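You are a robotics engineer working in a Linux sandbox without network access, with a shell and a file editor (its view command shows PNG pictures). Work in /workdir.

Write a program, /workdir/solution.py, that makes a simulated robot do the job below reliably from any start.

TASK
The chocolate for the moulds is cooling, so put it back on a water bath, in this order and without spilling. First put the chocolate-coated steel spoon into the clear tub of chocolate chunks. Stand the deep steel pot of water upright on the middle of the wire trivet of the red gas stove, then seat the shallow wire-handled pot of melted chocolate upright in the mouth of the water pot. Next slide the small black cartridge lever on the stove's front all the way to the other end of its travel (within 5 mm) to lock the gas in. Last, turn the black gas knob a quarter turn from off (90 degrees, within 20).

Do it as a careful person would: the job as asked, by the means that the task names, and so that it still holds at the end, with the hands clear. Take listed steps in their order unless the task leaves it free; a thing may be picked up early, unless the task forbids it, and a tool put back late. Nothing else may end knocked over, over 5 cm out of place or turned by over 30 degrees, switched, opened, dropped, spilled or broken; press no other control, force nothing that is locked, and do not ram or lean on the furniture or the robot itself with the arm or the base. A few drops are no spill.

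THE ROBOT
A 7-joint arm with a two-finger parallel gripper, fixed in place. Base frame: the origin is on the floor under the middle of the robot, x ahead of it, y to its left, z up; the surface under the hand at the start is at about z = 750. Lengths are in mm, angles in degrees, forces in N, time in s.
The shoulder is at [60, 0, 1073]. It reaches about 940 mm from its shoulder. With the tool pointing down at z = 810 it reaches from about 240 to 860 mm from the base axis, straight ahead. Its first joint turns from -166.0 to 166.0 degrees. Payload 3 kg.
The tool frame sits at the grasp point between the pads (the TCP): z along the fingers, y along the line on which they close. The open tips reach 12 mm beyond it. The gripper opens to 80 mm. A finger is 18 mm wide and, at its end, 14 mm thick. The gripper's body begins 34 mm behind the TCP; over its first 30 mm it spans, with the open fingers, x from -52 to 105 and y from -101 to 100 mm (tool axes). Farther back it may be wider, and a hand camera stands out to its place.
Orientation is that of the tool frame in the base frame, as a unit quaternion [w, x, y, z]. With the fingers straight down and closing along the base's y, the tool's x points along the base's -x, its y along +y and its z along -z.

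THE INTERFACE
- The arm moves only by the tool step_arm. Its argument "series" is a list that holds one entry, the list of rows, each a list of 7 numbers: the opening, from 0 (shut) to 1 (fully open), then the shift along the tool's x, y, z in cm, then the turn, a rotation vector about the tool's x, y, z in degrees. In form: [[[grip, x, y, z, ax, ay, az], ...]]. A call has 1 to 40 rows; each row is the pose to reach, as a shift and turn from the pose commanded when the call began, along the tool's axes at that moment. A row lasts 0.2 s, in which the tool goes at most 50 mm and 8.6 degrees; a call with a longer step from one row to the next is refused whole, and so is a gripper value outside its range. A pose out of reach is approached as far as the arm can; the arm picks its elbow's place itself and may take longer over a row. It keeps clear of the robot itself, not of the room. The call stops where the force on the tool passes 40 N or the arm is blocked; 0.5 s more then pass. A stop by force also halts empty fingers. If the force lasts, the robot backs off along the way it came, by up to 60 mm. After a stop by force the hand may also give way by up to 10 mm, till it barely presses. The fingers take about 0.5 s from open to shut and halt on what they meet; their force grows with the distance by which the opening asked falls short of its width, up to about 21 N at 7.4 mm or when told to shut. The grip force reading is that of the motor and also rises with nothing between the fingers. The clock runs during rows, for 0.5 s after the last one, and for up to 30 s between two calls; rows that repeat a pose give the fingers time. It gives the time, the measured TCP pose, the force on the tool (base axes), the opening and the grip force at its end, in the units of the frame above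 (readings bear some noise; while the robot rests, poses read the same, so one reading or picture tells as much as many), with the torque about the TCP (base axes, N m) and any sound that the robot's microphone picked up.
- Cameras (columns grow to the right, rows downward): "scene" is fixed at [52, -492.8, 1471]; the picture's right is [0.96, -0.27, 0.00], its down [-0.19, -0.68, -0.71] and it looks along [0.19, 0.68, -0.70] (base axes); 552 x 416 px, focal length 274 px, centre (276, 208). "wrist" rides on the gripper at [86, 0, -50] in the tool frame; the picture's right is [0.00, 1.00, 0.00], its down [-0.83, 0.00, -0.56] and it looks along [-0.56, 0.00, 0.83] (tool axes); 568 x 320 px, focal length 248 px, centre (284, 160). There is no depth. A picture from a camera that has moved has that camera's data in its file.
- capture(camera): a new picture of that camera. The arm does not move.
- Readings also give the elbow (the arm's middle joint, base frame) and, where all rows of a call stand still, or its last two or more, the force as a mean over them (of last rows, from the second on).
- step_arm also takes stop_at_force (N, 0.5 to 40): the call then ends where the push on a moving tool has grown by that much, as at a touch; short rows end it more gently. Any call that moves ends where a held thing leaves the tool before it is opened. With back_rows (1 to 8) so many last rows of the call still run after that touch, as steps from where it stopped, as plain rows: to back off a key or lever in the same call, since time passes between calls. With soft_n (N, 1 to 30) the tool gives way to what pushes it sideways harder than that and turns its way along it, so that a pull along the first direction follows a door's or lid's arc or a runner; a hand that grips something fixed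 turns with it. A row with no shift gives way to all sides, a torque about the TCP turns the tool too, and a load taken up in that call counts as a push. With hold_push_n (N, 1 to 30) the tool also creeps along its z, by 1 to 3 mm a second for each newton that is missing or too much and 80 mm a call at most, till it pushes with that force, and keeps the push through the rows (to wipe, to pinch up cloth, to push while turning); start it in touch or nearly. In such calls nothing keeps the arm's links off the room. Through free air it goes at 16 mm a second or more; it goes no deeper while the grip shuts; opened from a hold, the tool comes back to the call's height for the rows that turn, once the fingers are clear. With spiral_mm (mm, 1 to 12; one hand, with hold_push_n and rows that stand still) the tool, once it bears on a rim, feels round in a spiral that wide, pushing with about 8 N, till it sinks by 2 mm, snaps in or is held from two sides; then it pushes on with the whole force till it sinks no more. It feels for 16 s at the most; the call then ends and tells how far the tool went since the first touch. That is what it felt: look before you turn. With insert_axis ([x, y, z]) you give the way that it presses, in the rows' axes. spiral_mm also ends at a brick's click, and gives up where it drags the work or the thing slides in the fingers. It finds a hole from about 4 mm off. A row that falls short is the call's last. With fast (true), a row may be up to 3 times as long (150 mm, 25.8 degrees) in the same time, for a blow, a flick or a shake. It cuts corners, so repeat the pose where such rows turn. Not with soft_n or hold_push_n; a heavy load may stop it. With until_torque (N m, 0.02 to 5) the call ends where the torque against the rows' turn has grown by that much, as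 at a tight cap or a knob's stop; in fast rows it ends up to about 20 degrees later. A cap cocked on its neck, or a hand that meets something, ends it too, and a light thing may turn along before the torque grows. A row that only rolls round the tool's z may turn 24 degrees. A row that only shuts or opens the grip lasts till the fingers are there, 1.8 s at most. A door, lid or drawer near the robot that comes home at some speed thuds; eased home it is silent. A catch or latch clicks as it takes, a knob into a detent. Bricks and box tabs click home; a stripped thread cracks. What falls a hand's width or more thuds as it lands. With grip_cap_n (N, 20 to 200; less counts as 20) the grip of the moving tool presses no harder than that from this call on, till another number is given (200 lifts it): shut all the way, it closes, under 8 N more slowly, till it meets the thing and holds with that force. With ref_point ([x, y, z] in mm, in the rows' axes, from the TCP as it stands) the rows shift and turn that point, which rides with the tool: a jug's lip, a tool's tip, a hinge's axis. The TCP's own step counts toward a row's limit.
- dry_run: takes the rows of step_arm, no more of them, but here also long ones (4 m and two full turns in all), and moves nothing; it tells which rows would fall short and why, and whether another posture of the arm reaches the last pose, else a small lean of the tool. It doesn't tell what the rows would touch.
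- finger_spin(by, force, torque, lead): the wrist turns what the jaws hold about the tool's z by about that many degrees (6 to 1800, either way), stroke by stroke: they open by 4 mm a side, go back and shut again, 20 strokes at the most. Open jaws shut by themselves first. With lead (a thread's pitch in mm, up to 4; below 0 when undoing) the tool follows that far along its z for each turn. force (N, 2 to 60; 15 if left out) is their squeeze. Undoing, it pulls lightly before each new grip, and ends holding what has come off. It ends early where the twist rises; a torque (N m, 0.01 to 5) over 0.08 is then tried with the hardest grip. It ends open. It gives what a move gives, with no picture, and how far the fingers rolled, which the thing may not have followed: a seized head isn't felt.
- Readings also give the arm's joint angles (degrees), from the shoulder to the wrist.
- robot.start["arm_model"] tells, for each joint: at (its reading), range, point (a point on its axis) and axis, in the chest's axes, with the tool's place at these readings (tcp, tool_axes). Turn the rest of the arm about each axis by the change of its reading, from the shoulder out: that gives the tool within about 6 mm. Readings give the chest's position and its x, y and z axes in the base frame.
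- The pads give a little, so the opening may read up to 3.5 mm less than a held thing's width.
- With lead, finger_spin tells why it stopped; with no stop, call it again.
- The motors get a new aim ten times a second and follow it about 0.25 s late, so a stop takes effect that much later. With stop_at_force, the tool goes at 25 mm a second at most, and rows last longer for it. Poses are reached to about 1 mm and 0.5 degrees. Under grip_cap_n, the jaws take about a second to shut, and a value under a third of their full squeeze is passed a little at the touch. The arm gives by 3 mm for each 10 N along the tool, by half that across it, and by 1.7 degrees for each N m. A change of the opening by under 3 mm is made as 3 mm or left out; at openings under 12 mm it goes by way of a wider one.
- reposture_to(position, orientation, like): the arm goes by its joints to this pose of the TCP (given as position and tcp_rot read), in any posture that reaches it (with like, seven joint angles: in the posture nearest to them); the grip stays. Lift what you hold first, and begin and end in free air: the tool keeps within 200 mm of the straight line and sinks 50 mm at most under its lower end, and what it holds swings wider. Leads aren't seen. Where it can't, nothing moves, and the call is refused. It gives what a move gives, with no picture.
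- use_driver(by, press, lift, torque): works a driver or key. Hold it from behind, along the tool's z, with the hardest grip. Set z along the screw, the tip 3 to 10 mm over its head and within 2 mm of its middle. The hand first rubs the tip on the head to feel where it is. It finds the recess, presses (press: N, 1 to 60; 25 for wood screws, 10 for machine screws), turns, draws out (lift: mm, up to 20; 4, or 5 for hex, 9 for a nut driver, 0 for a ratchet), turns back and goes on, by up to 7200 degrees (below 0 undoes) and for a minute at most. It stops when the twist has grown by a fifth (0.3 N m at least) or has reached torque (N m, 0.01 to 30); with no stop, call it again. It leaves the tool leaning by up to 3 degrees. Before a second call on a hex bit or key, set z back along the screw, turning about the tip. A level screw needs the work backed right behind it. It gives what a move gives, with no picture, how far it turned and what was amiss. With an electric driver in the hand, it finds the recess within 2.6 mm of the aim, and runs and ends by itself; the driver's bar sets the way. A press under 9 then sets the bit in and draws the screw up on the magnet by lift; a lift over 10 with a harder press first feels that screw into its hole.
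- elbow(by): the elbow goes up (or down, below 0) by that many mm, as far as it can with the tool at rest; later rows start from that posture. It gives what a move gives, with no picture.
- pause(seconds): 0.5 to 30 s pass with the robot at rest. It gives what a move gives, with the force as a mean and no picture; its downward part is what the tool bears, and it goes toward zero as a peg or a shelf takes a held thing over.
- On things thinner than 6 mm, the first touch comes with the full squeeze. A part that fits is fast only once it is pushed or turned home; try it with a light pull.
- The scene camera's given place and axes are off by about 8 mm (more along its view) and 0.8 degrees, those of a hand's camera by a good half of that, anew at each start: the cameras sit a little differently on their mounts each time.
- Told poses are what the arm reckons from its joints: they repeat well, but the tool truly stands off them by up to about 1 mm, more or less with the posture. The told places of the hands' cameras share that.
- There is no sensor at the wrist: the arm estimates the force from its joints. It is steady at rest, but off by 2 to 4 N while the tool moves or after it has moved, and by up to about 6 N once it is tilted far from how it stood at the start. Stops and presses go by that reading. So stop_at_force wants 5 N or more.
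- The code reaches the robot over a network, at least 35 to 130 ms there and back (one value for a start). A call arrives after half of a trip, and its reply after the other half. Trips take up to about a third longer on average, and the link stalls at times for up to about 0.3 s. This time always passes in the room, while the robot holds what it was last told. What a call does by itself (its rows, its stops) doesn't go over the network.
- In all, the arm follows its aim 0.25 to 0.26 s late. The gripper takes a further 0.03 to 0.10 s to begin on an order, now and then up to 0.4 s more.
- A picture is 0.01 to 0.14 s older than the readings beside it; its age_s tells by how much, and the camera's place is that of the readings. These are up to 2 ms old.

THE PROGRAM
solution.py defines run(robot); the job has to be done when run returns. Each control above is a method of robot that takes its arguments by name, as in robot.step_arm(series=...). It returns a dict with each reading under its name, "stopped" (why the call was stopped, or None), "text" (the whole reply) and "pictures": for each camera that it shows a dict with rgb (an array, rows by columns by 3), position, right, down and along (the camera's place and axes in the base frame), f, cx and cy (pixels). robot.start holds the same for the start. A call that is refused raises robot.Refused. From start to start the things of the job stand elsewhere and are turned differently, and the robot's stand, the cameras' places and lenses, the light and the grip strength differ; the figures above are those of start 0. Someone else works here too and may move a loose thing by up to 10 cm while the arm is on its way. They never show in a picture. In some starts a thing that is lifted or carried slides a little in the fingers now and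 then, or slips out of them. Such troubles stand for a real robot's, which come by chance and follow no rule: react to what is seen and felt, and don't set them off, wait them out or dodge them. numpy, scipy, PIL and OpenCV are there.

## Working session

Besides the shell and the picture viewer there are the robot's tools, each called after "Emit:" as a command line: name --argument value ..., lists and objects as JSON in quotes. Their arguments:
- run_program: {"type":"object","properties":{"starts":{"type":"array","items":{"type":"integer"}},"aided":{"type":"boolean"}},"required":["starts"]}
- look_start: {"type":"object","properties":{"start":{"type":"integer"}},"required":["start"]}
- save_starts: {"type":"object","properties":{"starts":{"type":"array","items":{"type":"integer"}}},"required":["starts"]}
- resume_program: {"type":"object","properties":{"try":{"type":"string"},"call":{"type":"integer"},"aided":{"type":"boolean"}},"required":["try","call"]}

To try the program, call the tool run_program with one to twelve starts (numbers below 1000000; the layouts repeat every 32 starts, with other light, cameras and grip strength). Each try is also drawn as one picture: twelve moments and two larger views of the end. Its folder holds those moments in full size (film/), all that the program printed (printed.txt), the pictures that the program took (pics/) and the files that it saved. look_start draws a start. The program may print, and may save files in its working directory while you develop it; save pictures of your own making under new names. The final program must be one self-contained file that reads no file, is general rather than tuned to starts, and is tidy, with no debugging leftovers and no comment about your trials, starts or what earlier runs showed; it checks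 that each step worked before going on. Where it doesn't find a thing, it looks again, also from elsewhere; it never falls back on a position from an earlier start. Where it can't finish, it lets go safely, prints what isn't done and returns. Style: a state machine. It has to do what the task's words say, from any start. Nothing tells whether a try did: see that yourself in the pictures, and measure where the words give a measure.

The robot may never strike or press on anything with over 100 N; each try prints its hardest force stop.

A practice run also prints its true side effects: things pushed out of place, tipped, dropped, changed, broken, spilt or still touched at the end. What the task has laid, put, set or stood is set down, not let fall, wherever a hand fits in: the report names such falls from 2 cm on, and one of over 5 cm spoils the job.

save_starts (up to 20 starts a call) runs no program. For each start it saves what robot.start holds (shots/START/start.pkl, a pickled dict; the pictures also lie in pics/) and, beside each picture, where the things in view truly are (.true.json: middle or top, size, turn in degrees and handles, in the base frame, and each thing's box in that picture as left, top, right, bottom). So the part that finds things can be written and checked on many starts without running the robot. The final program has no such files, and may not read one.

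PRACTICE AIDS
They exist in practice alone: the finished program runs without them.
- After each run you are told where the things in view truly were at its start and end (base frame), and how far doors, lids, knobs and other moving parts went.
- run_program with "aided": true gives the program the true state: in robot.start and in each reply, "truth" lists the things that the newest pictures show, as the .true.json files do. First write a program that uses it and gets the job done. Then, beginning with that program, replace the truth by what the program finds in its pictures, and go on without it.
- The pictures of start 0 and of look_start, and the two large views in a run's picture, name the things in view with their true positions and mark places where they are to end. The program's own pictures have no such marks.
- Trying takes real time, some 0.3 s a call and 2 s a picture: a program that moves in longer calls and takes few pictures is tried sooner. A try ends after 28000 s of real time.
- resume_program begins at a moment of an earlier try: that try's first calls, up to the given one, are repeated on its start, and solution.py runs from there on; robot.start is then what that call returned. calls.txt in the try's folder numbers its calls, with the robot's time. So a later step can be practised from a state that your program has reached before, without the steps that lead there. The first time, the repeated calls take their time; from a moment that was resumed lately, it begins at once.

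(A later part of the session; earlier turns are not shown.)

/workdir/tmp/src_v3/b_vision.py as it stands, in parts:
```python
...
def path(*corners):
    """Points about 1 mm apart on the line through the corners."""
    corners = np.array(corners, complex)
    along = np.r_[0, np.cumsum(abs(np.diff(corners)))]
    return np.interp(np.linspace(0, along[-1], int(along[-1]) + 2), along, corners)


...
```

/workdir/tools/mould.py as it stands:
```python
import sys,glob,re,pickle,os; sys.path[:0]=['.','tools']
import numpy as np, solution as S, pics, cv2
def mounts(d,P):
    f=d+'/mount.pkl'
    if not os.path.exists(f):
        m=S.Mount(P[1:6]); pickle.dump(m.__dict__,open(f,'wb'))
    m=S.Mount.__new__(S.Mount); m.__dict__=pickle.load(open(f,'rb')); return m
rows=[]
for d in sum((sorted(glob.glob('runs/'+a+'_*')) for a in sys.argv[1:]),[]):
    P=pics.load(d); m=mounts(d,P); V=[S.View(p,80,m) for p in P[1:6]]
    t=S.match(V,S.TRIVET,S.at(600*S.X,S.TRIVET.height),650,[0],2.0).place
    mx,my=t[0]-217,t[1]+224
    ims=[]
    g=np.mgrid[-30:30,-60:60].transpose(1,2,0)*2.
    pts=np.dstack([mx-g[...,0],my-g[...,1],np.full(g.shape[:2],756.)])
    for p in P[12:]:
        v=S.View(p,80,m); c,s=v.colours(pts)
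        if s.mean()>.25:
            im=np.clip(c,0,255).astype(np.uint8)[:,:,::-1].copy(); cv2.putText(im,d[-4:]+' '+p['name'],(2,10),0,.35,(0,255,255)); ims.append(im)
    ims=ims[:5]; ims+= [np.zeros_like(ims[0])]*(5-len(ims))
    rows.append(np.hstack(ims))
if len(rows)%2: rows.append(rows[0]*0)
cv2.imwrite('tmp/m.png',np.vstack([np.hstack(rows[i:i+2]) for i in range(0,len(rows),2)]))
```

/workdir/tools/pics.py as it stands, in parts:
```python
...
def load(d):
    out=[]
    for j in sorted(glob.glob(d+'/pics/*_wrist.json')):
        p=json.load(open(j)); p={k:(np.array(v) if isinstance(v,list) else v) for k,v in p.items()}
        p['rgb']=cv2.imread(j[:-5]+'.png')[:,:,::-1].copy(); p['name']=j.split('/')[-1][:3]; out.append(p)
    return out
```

Emit:
run_program --starts '[6424,6525,6626,6727,6828,6929,7030,7131,7232,7333,7434,7535]'

```text
start 6424: the program ran to its end; ended at 263 s after 143 calls; force stops 0; side effects: none; picture: runs/046_start6424/film.png
truly, at the start (base frame, mm): dessert spoon middle [628.0, 99.0, 764.0], turned -89.0 degrees; chocolate chunk tub middle [844.0, 346.0, 794.0], turned -84.0 degrees; steel water pot middle [408.0, -195.0, 797.0], turned -107.0 degrees; stove trivet top [806.0, 1.0, 865.0], turned -90.0 degrees; melting pot middle [588.0, 393.0, 784.0], turned -100.0 degrees; water bath top [390.0, -190.0, 790.0], turned -85.0 degrees; cartridge lever middle [669.0, -163.0, 818.0], slid to 0.0 (shut 0.0, open 34.0); gas knob middle [669.0, -107.0, 798.0], turned to 0.0 degrees (shut 0.0, open 170.0)
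truly, at the end (base frame, mm): dessert spoon middle [841.0, 348.0, 825.0], turned -98.0 degrees; chocolate chunk tub middle [844.0, 346.0, 794.0], turned -84.0 degrees; steel water pot middle [811.0, -15.0, 912.0], turned 173.0 degrees; stove trivet top [806.0, 1.0, 865.0], turned -90.0 degrees; melting pot middle [780.0, 22.0, 946.0], turned -120.0 degrees; cartridge lever middle [669.0, -163.0, 784.0], slid to 34.0 (shut 0.0, open 34.0); gas knob middle [669.0, -107.0, 798.0], turned to 89.7 degrees (shut 0.0, open 170.0); chopping board middle [608.0, -75.0, 754.0], turned -93.0 degrees; cartridge cover middle [817.0, -160.0, 832.0], turned to -0.0 degrees (shut 0.0, open 100.0); foil wrapper middle [668.0, -327.0, 751.0], its own corners [[619.0, -319.0, 751.0], [647.0, -372.0, 751.0], [717.0, -335.0, 750.0], [689.0, -282.0, 751.0]], 100% lying open; wire trivet middle [812.0, 10.0, 853.0], turned -90.0 degrees; foil wrapper middle [671.0, -333.0, 751.0], its own corners [[621.0, -337.0, 751.0], [661.0, -382.0, 751.0], [721.0, -329.0, 751.0], [681.0, -284.0, 751.0]], 100% lying open; foil wrapper middle [674.0, -335.0, 751.0], its own corners [[624.0, -333.0, 751.0], [658.0, -382.0, 751.0], [724.0, -337.0, 751.0], [690.0, -288.0, 751.0]], 100% lying open; portable gas stove middle [810.0, -27.0, 806.0], turned -91.0 degrees; gas cartridge middle [824.0, -150.0, 803.0], turned 89.0 degrees; label sheet middle [703.0, -366.0, 750.0], its own corners [[501.0, -222.0, 750.0], [507.0, -519.0, 751.0], [905.0, -510.0, 750.0], [899.0, -213.0, 750.0]], 100% lying open
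truly, parts that move: cartridge lever slides from 0 (shut) to 34 (open) mm: 0 at the start, 0 to 34 on the way, 34 at the end; gas knob turns from 0 (shut) to 170 (open) degrees: 0 at the start, 0 to 89.7 on the way, 89.7 at the end; cartridge cover turns from 0 (shut) to 100 (open) degrees: -0 at the start, -0 to -0 on the way, -0 at the end
Done.

start 6525: the program ran to its end; ended at 259 s after 143 calls; force stops 0; side effects: none; picture: runs/046_start6525/film.png
truly, at the start (base frame, mm): dessert spoon middle [628.0, -201.0, 764.0], turned -89.0 degrees; chocolate chunk tub middle [844.0, 45.0, 794.0], turned -85.0 degrees; steel water pot middle [331.0, -393.0, 797.0], turned 46.0 degrees; stove trivet top [806.0, -299.0, 865.0], turned -90.0 degrees; melting pot middle [588.0, 92.0, 784.0], turned -100.0 degrees; water bath top [344.0, -406.0, 790.0], turned 68.0 degrees; cartridge lever middle [669.0, -463.0, 818.0], slid to 0.0 (shut 0.0, open 34.0); gas knob middle [669.0, -407.0, 798.0], turned to 0.0 degrees (shut 0.0, open 170.0)
truly, at the end (base frame, mm): dessert spoon middle [840.0, 46.0, 825.0], turned -96.0 degrees; chocolate chunk tub middle [844.0, 45.0, 794.0], turned -85.0 degrees; steel water pot middle [817.0, -278.0, 912.0], turned -22.0 degrees; stove trivet top [806.0, -299.0, 865.0], turned -90.0 degrees; melting pot middle [777.0, -276.0, 946.0], turned -121.0 degrees; cartridge lever middle [669.0, -463.0, 784.0], slid to 34.0 (shut 0.0, open 34.0); gas knob middle [669.0, -407.0, 798.0], turned to 89.9 degrees (shut 0.0, open 170.0); chopping board middle [608.0, -375.0, 754.0], turned -93.0 degrees; cartridge cover middle [816.0, -460.0, 832.0], turned to -0.0 degrees (shut 0.0, open 100.0); wire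 trivet middle [812.0, -291.0, 853.0], turned -90.0 degrees; foil wrapper middle [668.0, -627.0, 751.0], its own corners [[618.0, -619.0, 751.0], [647.0, -672.0, 751.0], [717.0, -635.0, 750.0], [689.0, -582.0, 751.0]], 100% lying open; foil wrapper middle [671.0, -633.0, 751.0], its own corners [[621.0, -637.0, 751.0], [660.0, -682.0, 751.0], [721.0, -630.0, 751.0], [681.0, -584.0, 751.0]], 100% lying open; foil wrapper middle [674.0, -635.0, 751.0], its own corners [[624.0, -633.0, 751.0], [657.0, -682.0, 751.0], [724.0, -638.0, 751.0], [690.0, -588.0, 751.0]], 100% lying open; portable gas stove middle [810.0, -327.0, 806.0], turned -91.0 degrees; gas cartridge middle [824.0, -450.0, 803.0], turned 89.0 degrees; label sheet middle [703.0, -666.0, 750.0], its own corners [[501.0, -522.0, 750.0], [507.0, -819.0, 751.0], [905.0, -810.0, 750.0], [899.0, -514.0, 750.0]], 100% lying open
truly, parts that move: cartridge lever slides from 0 (shut) to 34 (open) mm: 0 at the start, 0 to 34 on the way, 34 at the end; gas knob turns from 0 (shut) to 170 (open) degrees: 0 at the start, 0 to 90 on the way, 89.9 at the end; cartridge cover turns from 0 (shut) to 100 (open) degrees: -0 at the start, -0 to -0 on the way, -0 at the end
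Done.

start 6626: the program ran to its end; ended at 268 s after 145 calls; force stops 0; side effects: none; picture: runs/046_start6626/film.png
truly, at the start (base frame, mm): dessert spoon middle [628.0, 99.0, 764.0], turned -89.0 degrees; chocolate chunk tub middle [844.0, 346.0, 794.0], turned -84.0 degrees; steel water pot middle [327.0, 138.0, 797.0], turned 12.0 degrees; stove trivet top [806.0, 1.0, 865.0], turned -90.0 degrees; melting pot middle [588.0, 393.0, 784.0], turned -100.0 degrees; water bath top [331.0, 120.0, 790.0], turned 34.0 degrees; cartridge lever middle [669.0, -163.0, 818.0], slid to 0.0 (shut 0.0, open 34.0); gas knob middle [669.0, -107.0, 798.0], turned to 0.0 degrees (shut 0.0, open 170.0); filled mould middle [589.0, 225.0, 753.0], turned 2.0 degrees
truly, at the end (base frame, mm): dessert spoon middle [840.0, 346.0, 825.0], turned -97.0 degrees; chocolate chunk tub middle [844.0, 346.0, 794.0], turned -85.0 degrees; steel water pot middle [810.0, -16.0, 912.0], turned 177.0 degrees; stove trivet top [806.0, 1.0, 865.0], turned -90.0 degrees; melting pot middle [778.0, 21.0, 946.0], turned -120.0 degrees; cartridge lever middle [669.0, -163.0, 784.0], slid to 34.0 (shut 0.0, open 34.0); gas knob middle [669.0, -107.0, 798.0], turned to 90.1 degrees (shut 0.0, open 170.0); chopping board middle [608.0, -75.0, 754.0], turned -93.0 degrees; cartridge cover middle [817.0, -160.0, 832.0], turned to -0.0 degrees (shut 0.0, open 100.0); foil wrapper middle [668.0, -327.0, 751.0], its own corners [[619.0, -319.0, 751.0], [647.0, -372.0, 751.0], [717.0, -335.0, 750.0], [689.0, -282.0, 751.0]], 100% lying open; wire trivet middle [812.0, 9.0, 853.0], turned -90.0 degrees; foil wrapper middle [671.0, -333.0, 751.0], its own corners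 [[621.0, -337.0, 751.0], [661.0, -382.0, 751.0], [721.0, -329.0, 751.0], [681.0, -284.0, 751.0]], 100% lying open; foil wrapper middle [674.0, -335.0, 751.0], its own corners [[624.0, -333.0, 751.0], [658.0, -382.0, 751.0], [724.0, -337.0, 751.0], [690.0, -288.0, 751.0]], 100% lying open; portable gas stove middle [810.0, -27.0, 806.0], turned -91.0 degrees; gas cartridge middle [824.0, -150.0, 803.0], turned -91.0 degrees; label sheet middle [703.0, -366.0, 750.0], its own corners [[501.0, -222.0, 750.0], [507.0, -519.0, 751.0], [905.0, -510.0, 750.0], [899.0, -213.0, 750.0]], 100% lying open
truly, parts that move: cartridge lever slides from 0 (shut) to 34 (open) mm: 0 at the start, 0 to 34 on the way, 34 at the end; gas knob turns from 0 (shut) to 170 (open) degrees: 0 at the start, 0 to 90.1 on the way, 90.1 at the end; cartridge cover turns from 0 (shut) to 100 (open) degrees: -0 at the start, -0 to -0 on the way, -0 at the end
Done.

start 6727: the program ran to its end; ended at 271 s after 146 calls; force stops 0; side effects: none; picture: runs/046_start6727/film.png
truly, at the start (base frame, mm): dessert spoon middle [678.0, 49.0, 764.0], turned -89.0 degrees; chocolate chunk tub middle [894.0, 295.0, 794.0], turned -85.0 degrees; steel water pot middle [323.0, -195.0, 797.0], turned 176.0 degrees; stove trivet top [856.0, -49.0, 865.0], turned -90.0 degrees; melting pot middle [639.0, 342.0, 784.0], turned -100.0 degrees; water bath top [324.0, -176.0, 790.0], turned -162.0 degrees; cartridge lever middle [719.0, -213.0, 818.0], slid to 0.0 (shut 0.0, open 34.0); gas knob middle [719.0, -157.0, 798.0], turned to 0.0 degrees (shut 0.0, open 170.0)
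truly, at the end (base frame, mm): dessert spoon middle [895.0, 297.0, 833.0], turned -95.0 degrees; chocolate chunk tub middle [894.0, 295.0, 794.0], turned -85.0 degrees; steel water pot middle [859.0, -28.0, 912.0], turned -1.0 degrees; stove trivet top [856.0, -49.0, 865.0], turned -90.0 degrees; melting pot middle [826.0, -28.0, 946.0], turned -120.0 degrees; cartridge lever middle [719.0, -213.0, 784.0], slid to 34.0 (shut 0.0, open 34.0); gas knob middle [719.0, -157.0, 798.0], turned to 89.8 degrees (shut 0.0, open 170.0); chopping board middle [658.0, -125.0, 754.0], turned -93.0 degrees; cartridge cover middle [866.0, -210.0, 832.0], turned to -0.0 degrees (shut 0.0, open 100.0); foil wrapper middle [718.0, -377.0, 751.0], its own corners [[669.0, -369.0, 751.0], [697.0, -422.0, 751.0], [767.0, -385.0, 750.0], [739.0, -332.0, 751.0]], 100% lying open; wire trivet middle [862.0, -41.0, 853.0], turned -90.0 degrees; foil wrapper middle [721.0, -383.0, 751.0], its own corners [[671.0, -387.0, 751.0], [710.0, -432.0, 751.0], [771.0, -380.0, 751.0], [731.0, -334.0, 751.0]], 100% lying open; foil wrapper middle [724.0, -385.0, 751.0], its own corners [[674.0, -383.0, 751.0], [708.0, -432.0, 751.0], [774.0, -388.0, 751.0], [740.0, -338.0, 751.0]], 100% lying open; portable gas stove middle [860.0, -78.0, 806.0], turned -91.0 degrees; gas cartridge middle [874.0, -200.0, 803.0], turned -91.0 degrees; label sheet middle [753.0, -416.0, 750.0], its own corners [[551.0, -272.0, 750.0], [557.0, -569.0, 751.0], [955.0, -560.0, 750.0], [949.0, -264.0, 750.0]], 100% lying open
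truly, parts that move: cartridge lever slides from 0 (shut) to 34 (open) mm: 0 at the start, 0 to 34 on the way, 34 at the end; gas knob turns from 0 (shut) to 170 (open) degrees: 0 at the start, 0 to 89.9 on the way, 89.8 at the end; cartridge cover turns from 0 (shut) to 100 (open) degrees: -0 at the start, -0 to -0 on the way, -0 at the end
Done.

start 6828: the program ran to its end; ended at 265 s after 145 calls; force stops 0; side effects: none; picture: runs/046_start6828/film.png
truly, at the start (base frame, mm): dessert spoon middle [678.0, 49.0, 764.0], turned -89.0 degrees; chocolate chunk tub middle [894.0, 295.0, 794.0], turned -85.0 degrees; steel water pot middle [358.0, 113.0, 797.0], turned -53.0 degrees; stove trivet top [856.0, -49.0, 865.0], turned -90.0 degrees; melting pot middle [639.0, 342.0, 784.0], turned -100.0 degrees; water bath top [343.0, 102.0, 790.0], turned -31.0 degrees; cartridge lever middle [719.0, -213.0, 818.0], slid to 0.0 (shut 0.0, open 34.0); gas knob middle [719.0, -157.0, 798.0], turned to 0.0 degrees (shut 0.0, open 170.0)
truly, at the end (base frame, mm): dessert spoon middle [892.0, 298.0, 825.0], turned -98.0 degrees; chocolate chunk tub middle [894.0, 295.0, 794.0], turned -85.0 degrees; steel water pot middle [856.0, -65.0, 912.0], turned 178.0 degrees; melting pot middle [822.0, -25.0, 947.0], turned -120.0 degrees; cartridge lever middle [719.0, -213.0, 784.0], slid to 33.9 (shut 0.0, open 34.0); gas knob middle [719.0, -157.0, 798.0], turned to 89.9 degrees (shut 0.0, open 170.0); chopping board middle [658.0, -125.0, 754.0], turned -93.0 degrees; cartridge cover middle [866.0, -210.0, 832.0], turned to -0.0 degrees (shut 0.0, open 100.0); foil wrapper middle [718.0, -377.0, 751.0], its own corners [[669.0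, -369.0, 751.0], [697.0, -422.0, 751.0], [767.0, -385.0, 750.0], [739.0, -332.0, 751.0]], 100% lying open; wire trivet middle [862.0, -41.0, 853.0], turned -90.0 degrees; foil wrapper middle [721.0, -383.0, 751.0], its own corners [[671.0, -387.0, 751.0], [710.0, -432.0, 751.0], [771.0, -380.0, 751.0], [731.0, -334.0, 751.0]], 100% lying open; foil wrapper middle [724.0, -385.0, 751.0], its own corners [[674.0, -383.0, 751.0], [708.0, -432.0, 751.0], [774.0, -388.0, 751.0], [740.0, -338.0, 751.0]], 100% lying open; portable gas stove middle [861.0, -77.0, 806.0], turned -91.0 degrees; gas cartridge middle [874.0, -200.0, 803.0], turned 89.0 degrees; label sheet middle [753.0, -416.0, 750.0], its own corners [[551.0, -272.0, 750.0], [557.0, -569.0, 751.0], [955.0, -560.0, 750.0], [949.0, -264.0, 750.0]], 100% lying open; filled mould middle [639.0, 175.0, 753.0], turned 2.0 degrees
truly, parts that move: cartridge lever slides from 0 (shut) to 34 (open) mm: 0 at the start, 0 to 33.9 on the way, 33.9 at the end; gas knob turns from 0 (shut) to 170 (open) degrees: 0 at the start, 0 to 89.9 on the way, 89.9 at the end; cartridge cover turns from 0 (shut) to 100 (open) degrees: -0 at the start, -0 to -0 on the way, -0 at the end
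Done.

start 6929: the program ran to its end; ended at 255 s after 145 calls; force stops 0; side effects: none; picture: runs/046_start6929/film.png
truly, at the start (base frame, mm): dessert spoon middle [628.0, -1.0, 764.0], turned -89.0 degrees; chocolate chunk tub middle [844.0, 245.0, 794.0], turned -85.0 degrees; steel water pot middle [332.0, 60.0, 797.0], turned 108.0 degrees; stove trivet top [806.0, -99.0, 865.0], turned -90.0 degrees; melting pot middle [589.0, 292.0, 784.0], turned -100.0 degrees; water bath top [350.0, 66.0, 790.0], turned 130.0 degrees; cartridge lever middle [669.0, -263.0, 818.0], slid to 0.0 (shut 0.0, open 34.0); gas knob middle [669.0, -207.0, 798.0], turned to 0.0 degrees (shut 0.0, open 170.0); filled mould middle [589.0, 125.0, 753.0], turned 2.0 degrees
truly, at the end (base frame, mm): dessert spoon middle [839.0, 249.0, 825.0], turned -96.0 degrees; chocolate chunk tub middle [844.0, 245.0, 794.0], turned -85.0 degrees; steel water pot middle [805.0, -75.0, 912.0], turned -9.0 degrees; melting pot middle [767.0, -73.0, 947.0], turned -120.0 degrees; cartridge lever middle [669.0, -263.0, 784.0], slid to 34.0 (shut 0.0, open 34.0); gas knob middle [669.0, -207.0, 798.0], turned to 89.7 degrees (shut 0.0, open 170.0); chopping board middle [608.0, -175.0, 754.0], turned -93.0 degrees; cartridge cover middle [816.0, -260.0, 832.0], turned to -0.0 degrees (shut 0.0, open 100.0); foil wrapper middle [668.0, -427.0, 751.0], its own corners [[619.0, -419.0, 751.0], [647.0, -472.0, 751.0], [717.0, -435.0, 750.0], [689.0, -382.0, 751.0]], 100% lying open; wire trivet middle [812.0, -91.0, 853.0], turned -90.0 degrees; foil wrapper middle [671.0, -433.0, 751.0], its own corners [[621.0, -437.0, 751.0], [660.0, -482.0, 751.0], [721.0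, -430.0, 751.0], [681.0, -384.0, 751.0]], 100% lying open; foil wrapper middle [674.0, -435.0, 751.0], its own corners [[624.0, -433.0, 751.0], [658.0, -482.0, 751.0], [724.0, -438.0, 751.0], [690.0, -388.0, 751.0]], 100% lying open; portable gas stove middle [810.0, -127.0, 806.0], turned -91.0 degrees; gas cartridge middle [824.0, -250.0, 803.0], turned 89.0 degrees; label sheet middle [703.0, -466.0, 750.0], its own corners [[501.0, -322.0, 750.0], [507.0, -619.0, 751.0], [905.0, -610.0, 750.0], [899.0, -314.0, 750.0]], 100% lying open; filled mould middle [589.0, 125.0, 753.0], turned 2.0 degrees
truly, parts that move: cartridge lever slides from 0 (shut) to 34 (open) mm: 0 at the start, 0 to 34 on the way, 34 at the end; gas knob turns from 0 (shut) to 170 (open) degrees: 0 at the start, 0 to 89.8 on the way, 89.7 at the end; cartridge cover turns from 0 (shut) to 100 (open) degrees: -0 at the start, -0 to -0 on the way, -0 at the end
Done.

start 7030: the program ran to its end; ended at 278 s after 145 calls; force stops 0; side effects: none; picture: runs/046_start7030/film.png
truly, at the start (base frame, mm): dessert spoon middle [628.0, -101.0, 764.0], turned -89.0 degrees; chocolate chunk tub middle [844.0, 145.0, 794.0], turned -85.0 degrees; steel water pot middle [311.0, -378.0, 797.0], turned -20.0 degrees; stove trivet top [806.0, -199.0, 865.0], turned -90.0 degrees; melting pot middle [589.0, 192.0, 784.0], turned -100.0 degrees; water bath top [305.0, -395.0, 790.0], turned 2.0 degrees; cartridge lever middle [669.0, -363.0, 818.0], slid to 0.0 (shut 0.0, open 34.0); gas knob middle [669.0, -307.0, 798.0], turned to 0.0 degrees (shut 0.0, open 170.0)
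truly, at the end (base frame, mm): dessert spoon middle [841.0, 148.0, 825.0], turned -98.0 degrees; chocolate chunk tub middle [844.0, 145.0, 794.0], turned -84.0 degrees; steel water pot middle [795.0, -210.0, 912.0], turned 155.0 degrees; melting pot middle [770.0, -176.0, 946.0], turned -117.0 degrees; cartridge lever middle [669.0, -363.0, 784.0], slid to 34.0 (shut 0.0, open 34.0); gas knob middle [669.0, -307.0, 798.0], turned to 90.2 degrees (shut 0.0, open 170.0); chopping board middle [608.0, -275.0, 754.0], turned -93.0 degrees; cartridge cover middle [816.0, -360.0, 832.0], turned to -0.0 degrees (shut 0.0, open 100.0); foil wrapper middle [668.0, -527.0, 751.0], its own corners [[618.0, -519.0, 751.0], [647.0, -572.0, 751.0], [717.0, -535.0, 750.0], [689.0, -482.0, 751.0]], 100% lying open; wire trivet middle [811.0, -190.0, 853.0], turned -90.0 degrees; foil wrapper middle [671.0, -533.0, 751.0], its own corners [[621.0, -537.0, 751.0], [660.0, -582.0, 751.0], [721.0, -530.0, 751.0], [681.0, -484.0, 751.0]], 100% lying open; foil wrapper middle [674.0, -535.0, 751.0], its own corners [[624.0, -533.0, 751.0], [658.0, -582.0, 751.0], [724.0, -538.0, 751.0], [690.0, -488.0, 751.0]], 100% lying open; portable gas stove middle [810.0, -228.0, 806.0], turned -91.0 degrees; gas cartridge middle [824.0, -350.0, 803.0], turned 89.0 degrees; label sheet middle [703.0, -566.0, 750.0], its own corners [[501.0, -422.0, 750.0], [507.0, -719.0, 751.0], [905.0, -710.0, 750.0], [899.0, -414.0, 750.0]], 100% lying open; filled mould middle [589.0, 25.0, 753.0], turned 2.0 degrees
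truly, parts that move: cartridge lever slides from 0 (shut) to 34 (open) mm: 0 at the start, 0 to 34 on the way, 34 at the end; gas knob turns from 0 (shut) to 170 (open) degrees: 0 at the start, 0 to 90.2 on the way, 90.2 at the end; cartridge cover turns from 0 (shut) to 100 (open) degrees: -0 at the start, -0 to -0 on the way, -0 at the end
Done.

start 7131: the program ran to its end; ended at 269 s after 144 calls; force stops 0; side effects: none; picture: runs/046_start7131/film.png
truly, at the start (base frame, mm): dessert spoon middle [678.0, -151.0, 764.0], turned -89.0 degrees; chocolate chunk tub middle [894.0, 95.0, 794.0], turned -85.0 degrees; steel water pot middle [328.0, -190.0, 797.0], turned -23.0 degrees; stove trivet top [856.0, -249.0, 865.0], turned -90.0 degrees; melting pot middle [639.0, 142.0, 784.0], turned -100.0 degrees; water bath top [321.0, -207.0, 790.0], turned -1.0 degrees; cartridge lever middle [719.0, -413.0, 818.0], slid to 0.0 (shut 0.0, open 34.0); gas knob middle [719.0, -357.0, 798.0], turned to 0.0 degrees (shut 0.0, open 170.0)
truly, at the end (base frame, mm): dessert spoon middle [890.0, 94.0, 825.0], turned -96.0 degrees; chocolate chunk tub middle [894.0, 95.0, 794.0], turned -85.0 degrees; steel water pot middle [854.0, -263.0, 912.0], turned 162.0 degrees; stove trivet top [856.0, -249.0, 865.0], turned -90.0 degrees; melting pot middle [825.0, -226.0, 947.0], turned -120.0 degrees; cartridge lever middle [719.0, -413.0, 784.0], slid to 34.0 (shut 0.0, open 34.0); gas knob middle [719.0, -357.0, 798.0], turned to 90.1 degrees (shut 0.0, open 170.0); chopping board middle [658.0, -325.0, 754.0], turned -93.0 degrees; cartridge cover middle [866.0, -410.0, 832.0], turned to -0.0 degrees (shut 0.0, open 100.0); foil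 wrapper middle [718.0, -577.0, 751.0], its own corners [[668.0, -569.0, 751.0], [697.0, -622.0, 751.0], [767.0, -585.0, 750.0], [739.0, -532.0, 751.0]], 100% lying open; wire trivet middle [862.0, -241.0, 853.0], turned -90.0 degrees; foil wrapper middle [721.0, -583.0, 751.0], its own corners [[671.0, -587.0, 751.0], [710.0, -632.0, 751.0], [771.0, -580.0, 751.0], [731.0, -534.0, 751.0]], 100% lying open; foil wrapper middle [724.0, -585.0, 751.0], its own corners [[674.0, -583.0, 751.0], [708.0, -632.0, 751.0], [774.0, -588.0, 751.0], [740.0, -538.0, 751.0]], 100% lying open; portable gas stove middle [860.0, -278.0, 806.0], turned -91.0 degrees; gas cartridge middle [874.0, -400.0, 803.0], turned 89.0 degrees; label sheet middle [753.0, -616.0, 750.0], its own corners [[551.0, -472.0, 750.0], [557.0, -769.0, 751.0], [955.0, -760.0, 750.0], [949.0, -464.0, 750.0]], 100% lying open
truly, parts that move: cartridge lever slides from 0 (shut) to 34 (open) mm: 0 at the start, 0 to 34 on the way, 34 at the end; gas knob turns from 0 (shut) to 170 (open) degrees: 0 at the start, 0 to 90.2 on the way, 90.1 at the end; cartridge cover turns from 0 (shut) to 100 (open) degrees: -0 at the start, -0 to -0 on the way, -0 at the end
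Done.

start 7232: the program ran to its end; ended at 274 s after 145 calls; force stops 0; side effects: none; picture: runs/046_start7232/film.png
truly, at the start (base frame, mm): dessert spoon middle [628.0, 99.0, 764.0], turned -89.0 degrees; chocolate chunk tub middle [844.0, 345.0, 794.0], turned -85.0 degrees; steel water pot middle [349.0, -246.0, 797.0], turned 167.0 degrees; stove trivet top [806.0, 1.0, 865.0], turned -90.0 degrees; melting pot middle [589.0, 392.0, 784.0], turned -100.0 degrees; water bath top [353.0, -228.0, 790.0], turned -171.0 degrees; cartridge lever middle [669.0, -163.0, 818.0], slid to 0.0 (shut 0.0, open 34.0); gas knob middle [669.0, -107.0, 798.0], turned to 0.0 degrees (shut 0.0, open 170.0); filled mould middle [589.0, 225.0, 753.0], turned 2.0 degrees
truly, at the end (base frame, mm): dessert spoon middle [840.0, 346.0, 825.0], turned -97.0 degrees; chocolate chunk tub middle [844.0, 345.0, 794.0], turned -85.0 degrees; steel water pot middle [809.0, 23.0, 912.0], turned 1.0 degrees; stove trivet top [806.0, 1.0, 865.0], turned -90.0 degrees; melting pot middle [776.0, 25.0, 947.0], turned -120.0 degrees; cartridge lever middle [669.0, -163.0, 784.0], slid to 34.0 (shut 0.0, open 34.0); gas knob middle [669.0, -107.0, 798.0], turned to 89.9 degrees (shut 0.0, open 170.0); chopping board middle [608.0, -75.0, 754.0], turned -93.0 degrees; cartridge cover middle [816.0, -160.0, 832.0], turned to -0.0 degrees (shut 0.0, open 100.0); foil wrapper middle [668.0, -327.0, 751.0], its own corners [[619.0, -319.0, 751.0], [647.0, -372.0, 751.0], [717.0, -335.0, 750.0], [689.0, -282.0, 751.0]], 100% lying open; wire trivet middle [812.0, 9.0, 853.0], turned -90.0 degrees; foil wrapper middle [671.0, -333.0, 751.0], its own corners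 [[621.0, -337.0, 751.0], [660.0, -382.0, 751.0], [721.0, -330.0, 751.0], [681.0, -284.0, 751.0]], 100% lying open; foil wrapper middle [674.0, -335.0, 751.0], its own corners [[624.0, -333.0, 751.0], [658.0, -382.0, 751.0], [724.0, -338.0, 751.0], [690.0, -288.0, 751.0]], 100% lying open; portable gas stove middle [810.0, -27.0, 806.0], turned -91.0 degrees; gas cartridge middle [824.0, -150.0, 803.0], turned -91.0 degrees; label sheet middle [703.0, -366.0, 750.0], its own corners [[501.0, -222.0, 750.0], [507.0, -519.0, 751.0], [905.0, -510.0, 750.0], [899.0, -214.0, 750.0]], 100% lying open
truly, parts that move: cartridge lever slides from 0 (shut) to 34 (open) mm: 0 at the start, 0 to 34 on the way, 34 at the end; gas knob turns from 0 (shut) to 170 (open) degrees: 0 at the start, 0 to 89.9 on the way, 89.9 at the end; cartridge cover turns from 0 (shut) to 100 (open) degrees: -0 at the start, -0 to -0 on the way, -0 at the end
Done.

start 7333: the program ran to its end; ended at 282 s after 147 calls; force stops 0; side effects: none; picture: runs/046_start7333/film.png
truly, at the start (base frame, mm): dessert spoon middle [628.0, 99.0, 764.0], turned -89.0 degrees; chocolate chunk tub middle [844.0, 345.0, 794.0], turned -85.0 degrees; steel water pot middle [333.0, -244.0, 797.0], turned 149.0 degrees; stove trivet top [806.0, 1.0, 865.0], turned -90.0 degrees; melting pot middle [589.0, 392.0, 784.0], turned -100.0 degrees; water bath top [343.0, -228.0, 790.0], turned 171.0 degrees; cartridge lever middle [669.0, -163.0, 818.0], slid to 0.0 (shut 0.0, open 34.0); gas knob middle [669.0, -107.0, 798.0], turned to 0.0 degrees (shut 0.0, open 170.0); chopping board middle [608.0, -75.0, 754.0], turned -93.0 degrees; wire trivet middle [812.0, 9.0, 853.0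], turned -90.0 degrees
truly, at the end (base frame, mm): dessert spoon middle [840.0, 349.0, 825.0], turned -97.0 degrees; chocolate chunk tub middle [844.0, 345.0, 794.0], turned -85.0 degrees; steel water pot middle [808.0, 21.0, 912.0], turned 0.0 degrees; melting pot middle [773.0, 22.0, 947.0], turned -120.0 degrees; cartridge lever middle [669.0, -163.0, 784.0], slid to 34.0 (shut 0.0, open 34.0); gas knob middle [669.0, -107.0, 798.0], turned to 90.0 degrees (shut 0.0, open 170.0); chopping board middle [608.0, -75.0, 754.0], turned -93.0 degrees; cartridge cover middle [816.0, -160.0, 832.0], turned to -0.0 degrees (shut 0.0, open 100.0); foil wrapper middle [668.0, -327.0, 751.0], its own corners [[619.0, -319.0, 751.0], [647.0, -372.0, 751.0], [717.0, -335.0, 750.0], [689.0, -282.0, 751.0]], 100% lying open; wire trivet middle [812.0, 9.0, 853.0], turned -90.0 degrees; foil wrapper middle [671.0, -333.0, 751.0], its own corners [[621.0, -337.0, 751.0], [660.0, -382.0, 751.0], [721.0, -330.0, 751.0], [681.0, -284.0, 751.0]], 100% lying open; foil wrapper middle [674.0, -335.0, 751.0], its own corners [[624.0, -333.0, 751.0], [658.0, -382.0, 751.0], [724.0, -338.0, 751.0], [690.0, -288.0, 751.0]], 100% lying open; portable gas stove middle [810.0, -28.0, 806.0], turned -91.0 degrees; gas cartridge middle [824.0, -150.0, 803.0], turned -91.0 degrees; label sheet middle [703.0, -366.0, 750.0], its own corners [[501.0, -222.0, 750.0], [507.0, -519.0, 751.0], [905.0, -510.0, 750.0], [899.0, -214.0, 750.0]], 100% lying open; filled mould middle [589.0, 225.0, 753.0], turned 2.0 degrees
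truly, parts that move: cartridge lever slides from 0 (shut) to 34 (open) mm: 0 at the start, 0 to 34 on the way, 34 at the end; gas knob turns from 0 (shut) to 170 (open) degrees: 0 at the start, 0 to 90 on the way, 90 at the end; cartridge cover turns from 0 (shut) to 100 (open) degrees: -0 at the start, -0 to -0 on the way, -0 at the end
Done.

start 7434: the program ran to its end; ended at 279 s after 147 calls; force stops 0; side effects: none; picture: runs/046_start7434/film.png
truly, at the start (base frame, mm): dessert spoon middle [678.0, -151.0, 764.0], turned -89.0 degrees; chocolate chunk tub middle [894.0, 95.0, 794.0], turned -85.0 degrees; steel water pot middle [303.0, -172.0, 797.0], turned -4.0 degrees; stove trivet top [856.0, -249.0, 865.0], turned -90.0 degrees; melting pot middle [639.0, 142.0, 784.0], turned -100.0 degrees; water bath top [302.0, -191.0, 790.0], turned 18.0 degrees; cartridge lever middle [719.0, -413.0, 818.0], slid to 0.0 (shut 0.0, open 34.0); gas knob middle [719.0, -357.0, 798.0], turned to 0.0 degrees (shut 0.0, open 170.0); filled mould middle [639.0, -25.0, 753.0], turned 2.0 degrees
truly, at the end (base frame, mm): dessert spoon middle [894.0, 99.0, 829.0], turned -103.0 degrees; chocolate chunk tub middle [894.0, 95.0, 794.0], turned -85.0 degrees; steel water pot middle [852.0, -262.0, 912.0], turned 159.0 degrees; stove trivet top [856.0, -249.0, 865.0], turned -90.0 degrees; melting pot middle [824.0, -224.0, 947.0], turned -120.0 degrees; cartridge lever middle [719.0, -413.0, 784.0], slid to 34.0 (shut 0.0, open 34.0); gas knob middle [719.0, -357.0, 798.0], turned to 90.0 degrees (shut 0.0, open 170.0); chopping board middle [658.0, -325.0, 754.0], turned -93.0 degrees; cartridge cover middle [866.0, -410.0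, 832.0], turned to -0.0 degrees (shut 0.0, open 100.0); foil wrapper middle [718.0, -577.0, 751.0], its own corners [[668.0, -569.0, 751.0], [697.0, -622.0, 751.0], [767.0, -585.0, 750.0], [739.0, -532.0, 751.0]], 100% lying open; foil wrapper middle [721.0, -583.0, 751.0], its own corners [[671.0, -587.0, 751.0], [710.0, -632.0, 751.0], [771.0, -580.0, 751.0], [731.0, -534.0, 751.0]], 100% lying open; wire trivet middle [862.0, -241.0, 853.0], turned -90.0 degrees; foil wrapper middle [724.0, -585.0, 751.0], its own corners [[674.0, -583.0, 751.0], [708.0, -632.0, 751.0], [774.0, -588.0, 751.0], [740.0, -538.0, 751.0]], 100% lying open; portable gas stove middle [860.0, -278.0, 806.0], turned -91.0 degrees; gas cartridge middle [874.0, -400.0, 803.0], turned 89.0 degrees; label sheet middle [753.0, -616.0, 750.0], its own corners [[551.0, -472.0, 750.0], [557.0, -769.0, 751.0], [955.0, -760.0, 750.0], [949.0, -464.0, 750.0]], 100% lying open
truly, parts that move: cartridge lever slides from 0 (shut) to 34 (open) mm: 0 at the start, 0 to 34 on the way, 34 at the end; gas knob turns from 0 (shut) to 170 (open) degrees: 0 at the start, 0 to 90 on the way, 90 at the end; cartridge cover turns from 0 (shut) to 100 (open) degrees: -0 at the start, -0 to -0 on the way, -0 at the end
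Done.

start 7535: the program ran to its end; ended at 259 s after 144 calls; force stops 0; side effects: none; picture: runs/046_start7535/film.png
truly, at the start (base frame, mm): dessert spoon middle [678.0, 49.0, 764.0], turned -89.0 degrees; chocolate chunk tub middle [894.0, 296.0, 794.0], turned -84.0 degrees; steel water pot middle [344.0, -136.0, 797.0], turned 85.0 degrees; stove trivet top [856.0, -49.0, 865.0], turned -90.0 degrees; melting pot middle [638.0, 343.0, 784.0], turned -100.0 degrees; water bath top [363.0, -138.0, 790.0], turned 107.0 degrees; cartridge lever middle [719.0, -213.0, 818.0], slid to 0.0 (shut 0.0, open 34.0); gas knob middle [719.0, -157.0, 798.0], turned to 0.0 degrees (shut 0.0, open 170.0)
truly, at the end (base frame, mm): dessert spoon middle [892.0, 298.0, 825.0], turned -98.0 degrees; chocolate chunk tub middle [894.0, 296.0, 794.0], turned -85.0 degrees; steel water pot middle [860.0, -29.0, 912.0], turned -5.0 degrees; stove trivet top [856.0, -49.0, 865.0], turned -90.0 degrees; melting pot middle [824.0, -28.0, 947.0], turned -121.0 degrees; cartridge lever middle [719.0, -213.0, 784.0], slid to 34.0 (shut 0.0, open 34.0); gas knob middle [719.0, -157.0, 798.0], turned to 90.2 degrees (shut 0.0, open 170.0); chopping board middle [658.0, -125.0, 754.0], turned -93.0 degrees; cartridge cover middle [867.0, -210.0, 832.0], turned to -0.0 degrees (shut 0.0, open 100.0); foil wrapper middle [718.0, -377.0, 751.0], its own corners [[669.0, -369.0, 751.0], [697.0, -422.0, 751.0], [767.0, -385.0, 750.0], [739.0, -332.0, 751.0]], 100% lying open; wire trivet middle [862.0, -41.0, 853.0], turned -90.0 degrees; foil wrapper middle [721.0, -383.0, 751.0], its own corners [[671.0, -387.0, 751.0], [711.0, -432.0, 751.0], [771.0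, -379.0, 751.0], [731.0, -334.0, 751.0]], 100% lying open; foil wrapper middle [724.0, -385.0, 751.0], its own corners [[674.0, -383.0, 751.0], [708.0, -432.0, 751.0], [774.0, -387.0, 751.0], [740.0, -338.0, 751.0]], 100% lying open; portable gas stove middle [860.0, -77.0, 806.0], turned -91.0 degrees; gas cartridge middle [874.0, -200.0, 803.0], turned -91.0 degrees; label sheet middle [753.0, -416.0, 750.0], its own corners [[551.0, -272.0, 750.0], [557.0, -569.0, 751.0], [955.0, -560.0, 750.0], [949.0, -263.0, 750.0]], 100% lying open
truly, parts that move: cartridge lever slides from 0 (shut) to 34 (open) mm: 0 at the start, 0 to 34 on the way, 34 at the end; gas knob turns from 0 (shut) to 170 (open) degrees: 0 at the start, 0 to 90.2 on the way, 90.2 at the end; cartridge cover turns from 0 (shut) to 100 (open) degrees: -0 at the start, -0 to -0 on the way, -0 at the end
Done.
```

View /workdir/runs/046_start6727/film.png

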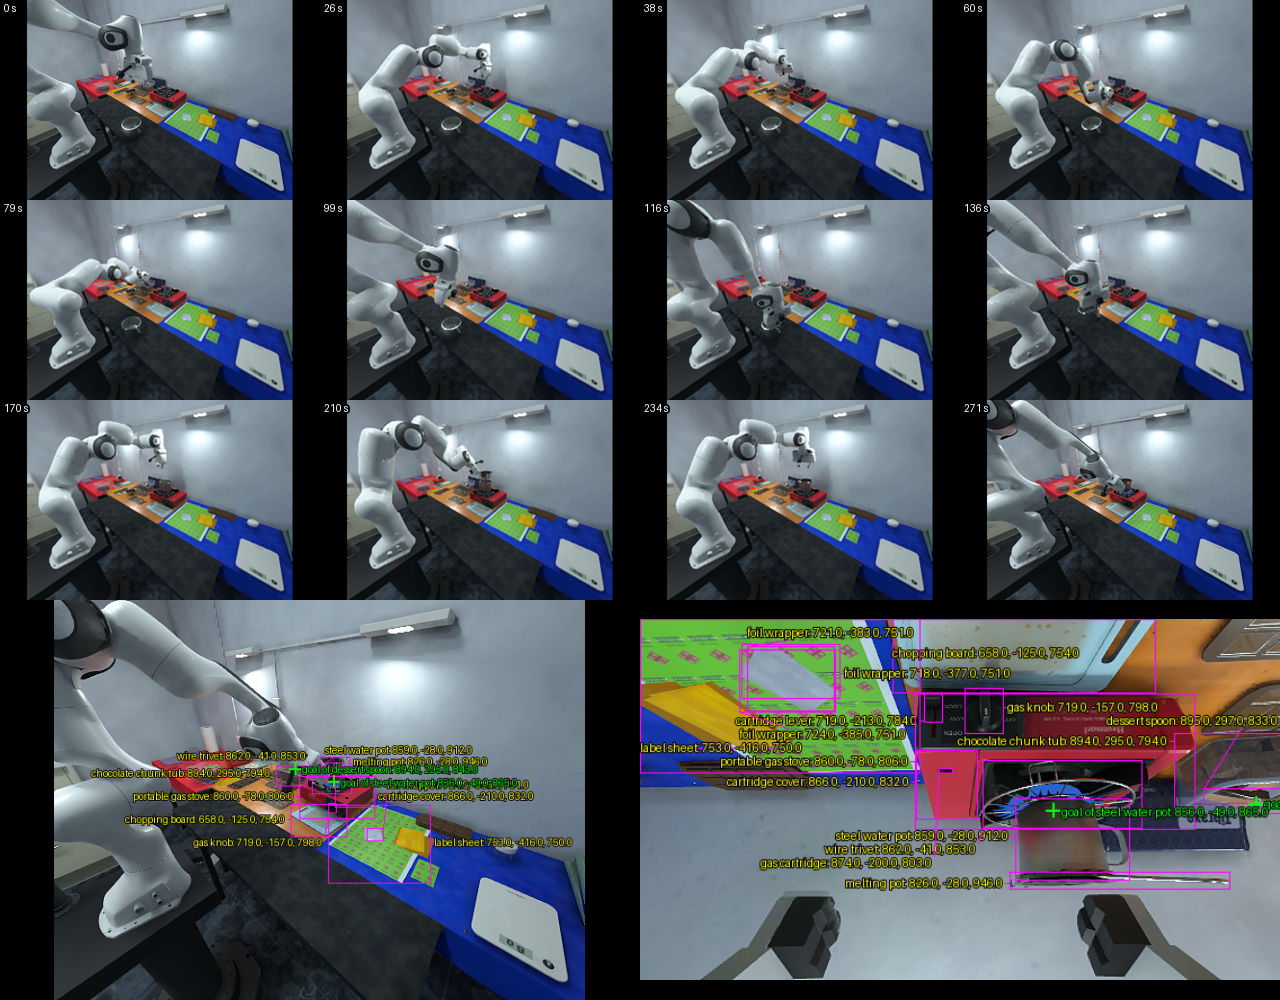

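```bash
cd /workdir && python3 tools/mould.py 046; ls runs/046_start6727 runs/046_start6727/pics runs/046_start6727/film; cat tools/pics.py tools/mont.py; sed -n 30,70p runs/046_start6727/calls.txt | cut -c1-220
```

```text
runs/046_start6727:
calls.txt
film
film.png
mount.pkl
pics
printed.txt
solution.py

runs/046_start6727/film:
00_0s.png
01_26s.png
02_38s.png
03_60s.png
04_79s.png
05_99s.png
06_116s.png
07_136s.png
08_170s.png
09_210s.png
10_234s.png
11_271s.png

runs/046_start6727/pics:
000_scene.json
000_scene.png
000_wrist.json
000_wrist.png
003_wrist.json
003_wrist.png
006_wrist.json
006_wrist.png
008_wrist.json
008_wrist.png
010_wrist.json
010_wrist.png
013_wrist.json
013_wrist.png
017_wrist.json
017_wrist.png
019_wrist.json
019_wrist.png
024_wrist.json
024_wrist.png
027_wrist.json
027_wrist.png
032_wrist.json
032_wrist.png
034_wrist.json
034_wrist.png
037_wrist.json
037_wrist.png
048_wrist.json
048_wrist.png
057_wrist.json
057_wrist.png
061_wrist.json
061_wrist.png
063_wrist.json
063_wrist.png
067_wrist.json
067_wrist.png
069_wrist.json
069_wrist.png
072_wrist.json
072_wrist.png
078_wrist.json
078_wrist.png
080_wrist.json
080_wrist.png
083_wrist.json
083_wrist.png
085_wrist.json
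085_wrist.png
087_wrist.json
087_wrist.png
089_wrist.json
089_wrist.png
091_wrist.json
091_wrist.png
094_wrist.json
094_wrist.png
096_wrist.json
096_wrist.png
098_wrist.json
098_wrist.png
100_wrist.json
100_wrist.png
102_wrist.json
102_wrist.png
105_wrist.json
105_wrist.png
107_wrist.json
107_wrist.png
109_wrist.json
109_wrist.png
111_wrist.json
111_wrist.png
121_wrist.json
121_wrist.png
123_wrist.json
123_wrist.png
126_wrist.json
126_wrist.png
129_wrist.json
129_wrist.png
131_wrist.json
131_wrist.png
140_wrist.json
140_wrist.png
148_wrist.json
148_wrist.png
151_wrist.json
151_wrist.png
154_wrist.json
154_wrist.png
163_wrist.json
163_wrist.png
165_wrist.json
165_wrist.png
174_wrist.json
174_wrist.png
import glob,json,cv2,numpy as np
def load(d):
    out=[]
    for j in sorted(glob.glob(d+'/pics/*_wrist.json')):
        p=json.load(open(j)); p={k:(np.array(v) if isinstance(v,list) else v) for k,v in p.items()}
        p['rgb']=cv2.imread(j[:-5]+'.png')[:,:,::-1].copy(); p['name']=j.split('/')[-1][:3]; out.append(p)
    return out
import sys,pickle,cv2,numpy as np,glob
def load(f):
    if f.endswith('.pkl'):
        return pickle.load(open(f,'rb'))['pic']['rgb'][:,:,::-1].copy()
    return cv2.imread(f)
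def mont(files,out,cols=2,scale=1.5,flip=True):
    ims=[]
    for f in files:
        im=load(f) if isinstance(f,str) else f
        if flip: im=im[::-1,::-1].copy()
        im=cv2.resize(im,None,fx=scale,fy=scale,interpolation=cv2.INTER_CUBIC)
        if isinstance(f,str): cv2.putText(im,f.split('/')[-1][:-4],(5,15),0,0.5,(0,255,255),1)
        ims.append(im)
    h=max(i.shape[0] for i in ims); w=max(i.shape[1] for i in ims)
    ims=[cv2.copyMakeBorder(i,0,h-i.shape[0],0,w-i.shape[1],0) for i in ims]
    while len(ims)%cols: ims.append(np.zeros_like(ims[0]))
    cv2.imwrite(out,np.vstack([np.hstack(ims[i:i+cols]) for i in range(0,len(ims),cols)]))
if __name__=='__main__':
    mont(sys.argv[5:],sys.argv[1],int(sys.argv[2]),float(sys.argv[3]),int(sys.argv[4]))
30 51.5 s capture
31 54.6 s step_arm
32 59.6 s step_arm
33 61.0 s step_arm
34 63.1 s step_arm
35 65.3 s step_arm
36 68.4 s step_arm
37 73.4 s step_arm
38 73.5 s capture
39 75.3 s step_arm
40 79.1 s step_arm
41 80.9 s step_arm
42 83.2 s step_arm
43 84.2 s step_arm
44 86.9 s step_arm
45 87.0 s capture
46 87.9 s step_arm
47 91.7 s step_arm
48 91.8 s capture
49 94.7 s step_arm
50 94.8 s capture
51 99.0 s step_arm
52 100.0 s step_arm
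53 100.0 s capture
54 102.8 s step_arm
55 102.9 s capture
56 105.5 s step_arm
57 105.6 s capture
58 110.6 s step_arm
59 115.5 s step_arm
60 117.5 s step_arm
61 118.7 s step_arm
62 118.8 s capture
63 120.4 s step_arm
64 120.5 s capture
65 121.7 s step_arm
66 121.8 s capture
67 123.2 s step_arm
68 123.2 s capture
69 124.6 s step_arm
70 124.7 s capture
```

```bash
cd /workdir && cp tmp/m.png tmp/m046.png && cat > tools/tubs.py <<'EOF'
import sys,glob; sys.path[:0]=['.','tools']
import numpy as np, pics, cv2
ims=[]
for d in sum((sorted(glob.glob('runs/'+a+'_*')) for a in sys.argv[1:]),[]):
    P=pics.load(d)
    # pairs of pictures from the same pose: the tub check
    idx=[j for j in range(len(P)) for i in range(6,j-1) if np.linalg.norm(P[i]['position']-P[j]['position'])<3 and P[j]['position'][0]>600 and i<12 and j<22]
    p=P[idx[0]]; im=p['rgb'][::-1,::-1,::-1][70:250,154:414]
    im=cv2.resize(im,None,fx=1.3,fy=1.3,interpolation=cv2.INTER_CUBIC); cv2.putText(im,d[-4:]+' '+p['name'],(4,16),0,.55,(0,255,255),2); ims.append(im)
while len(ims)%4: ims.append(ims[0]*0)
cv2.imwrite('tmp/m.png',np.vstack([np.hstack(ims[i:i+4]) for i in range(0,len(ims),4)]))
EOF
python3 tools/tubs.py 046
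```

```text
(no output)
```

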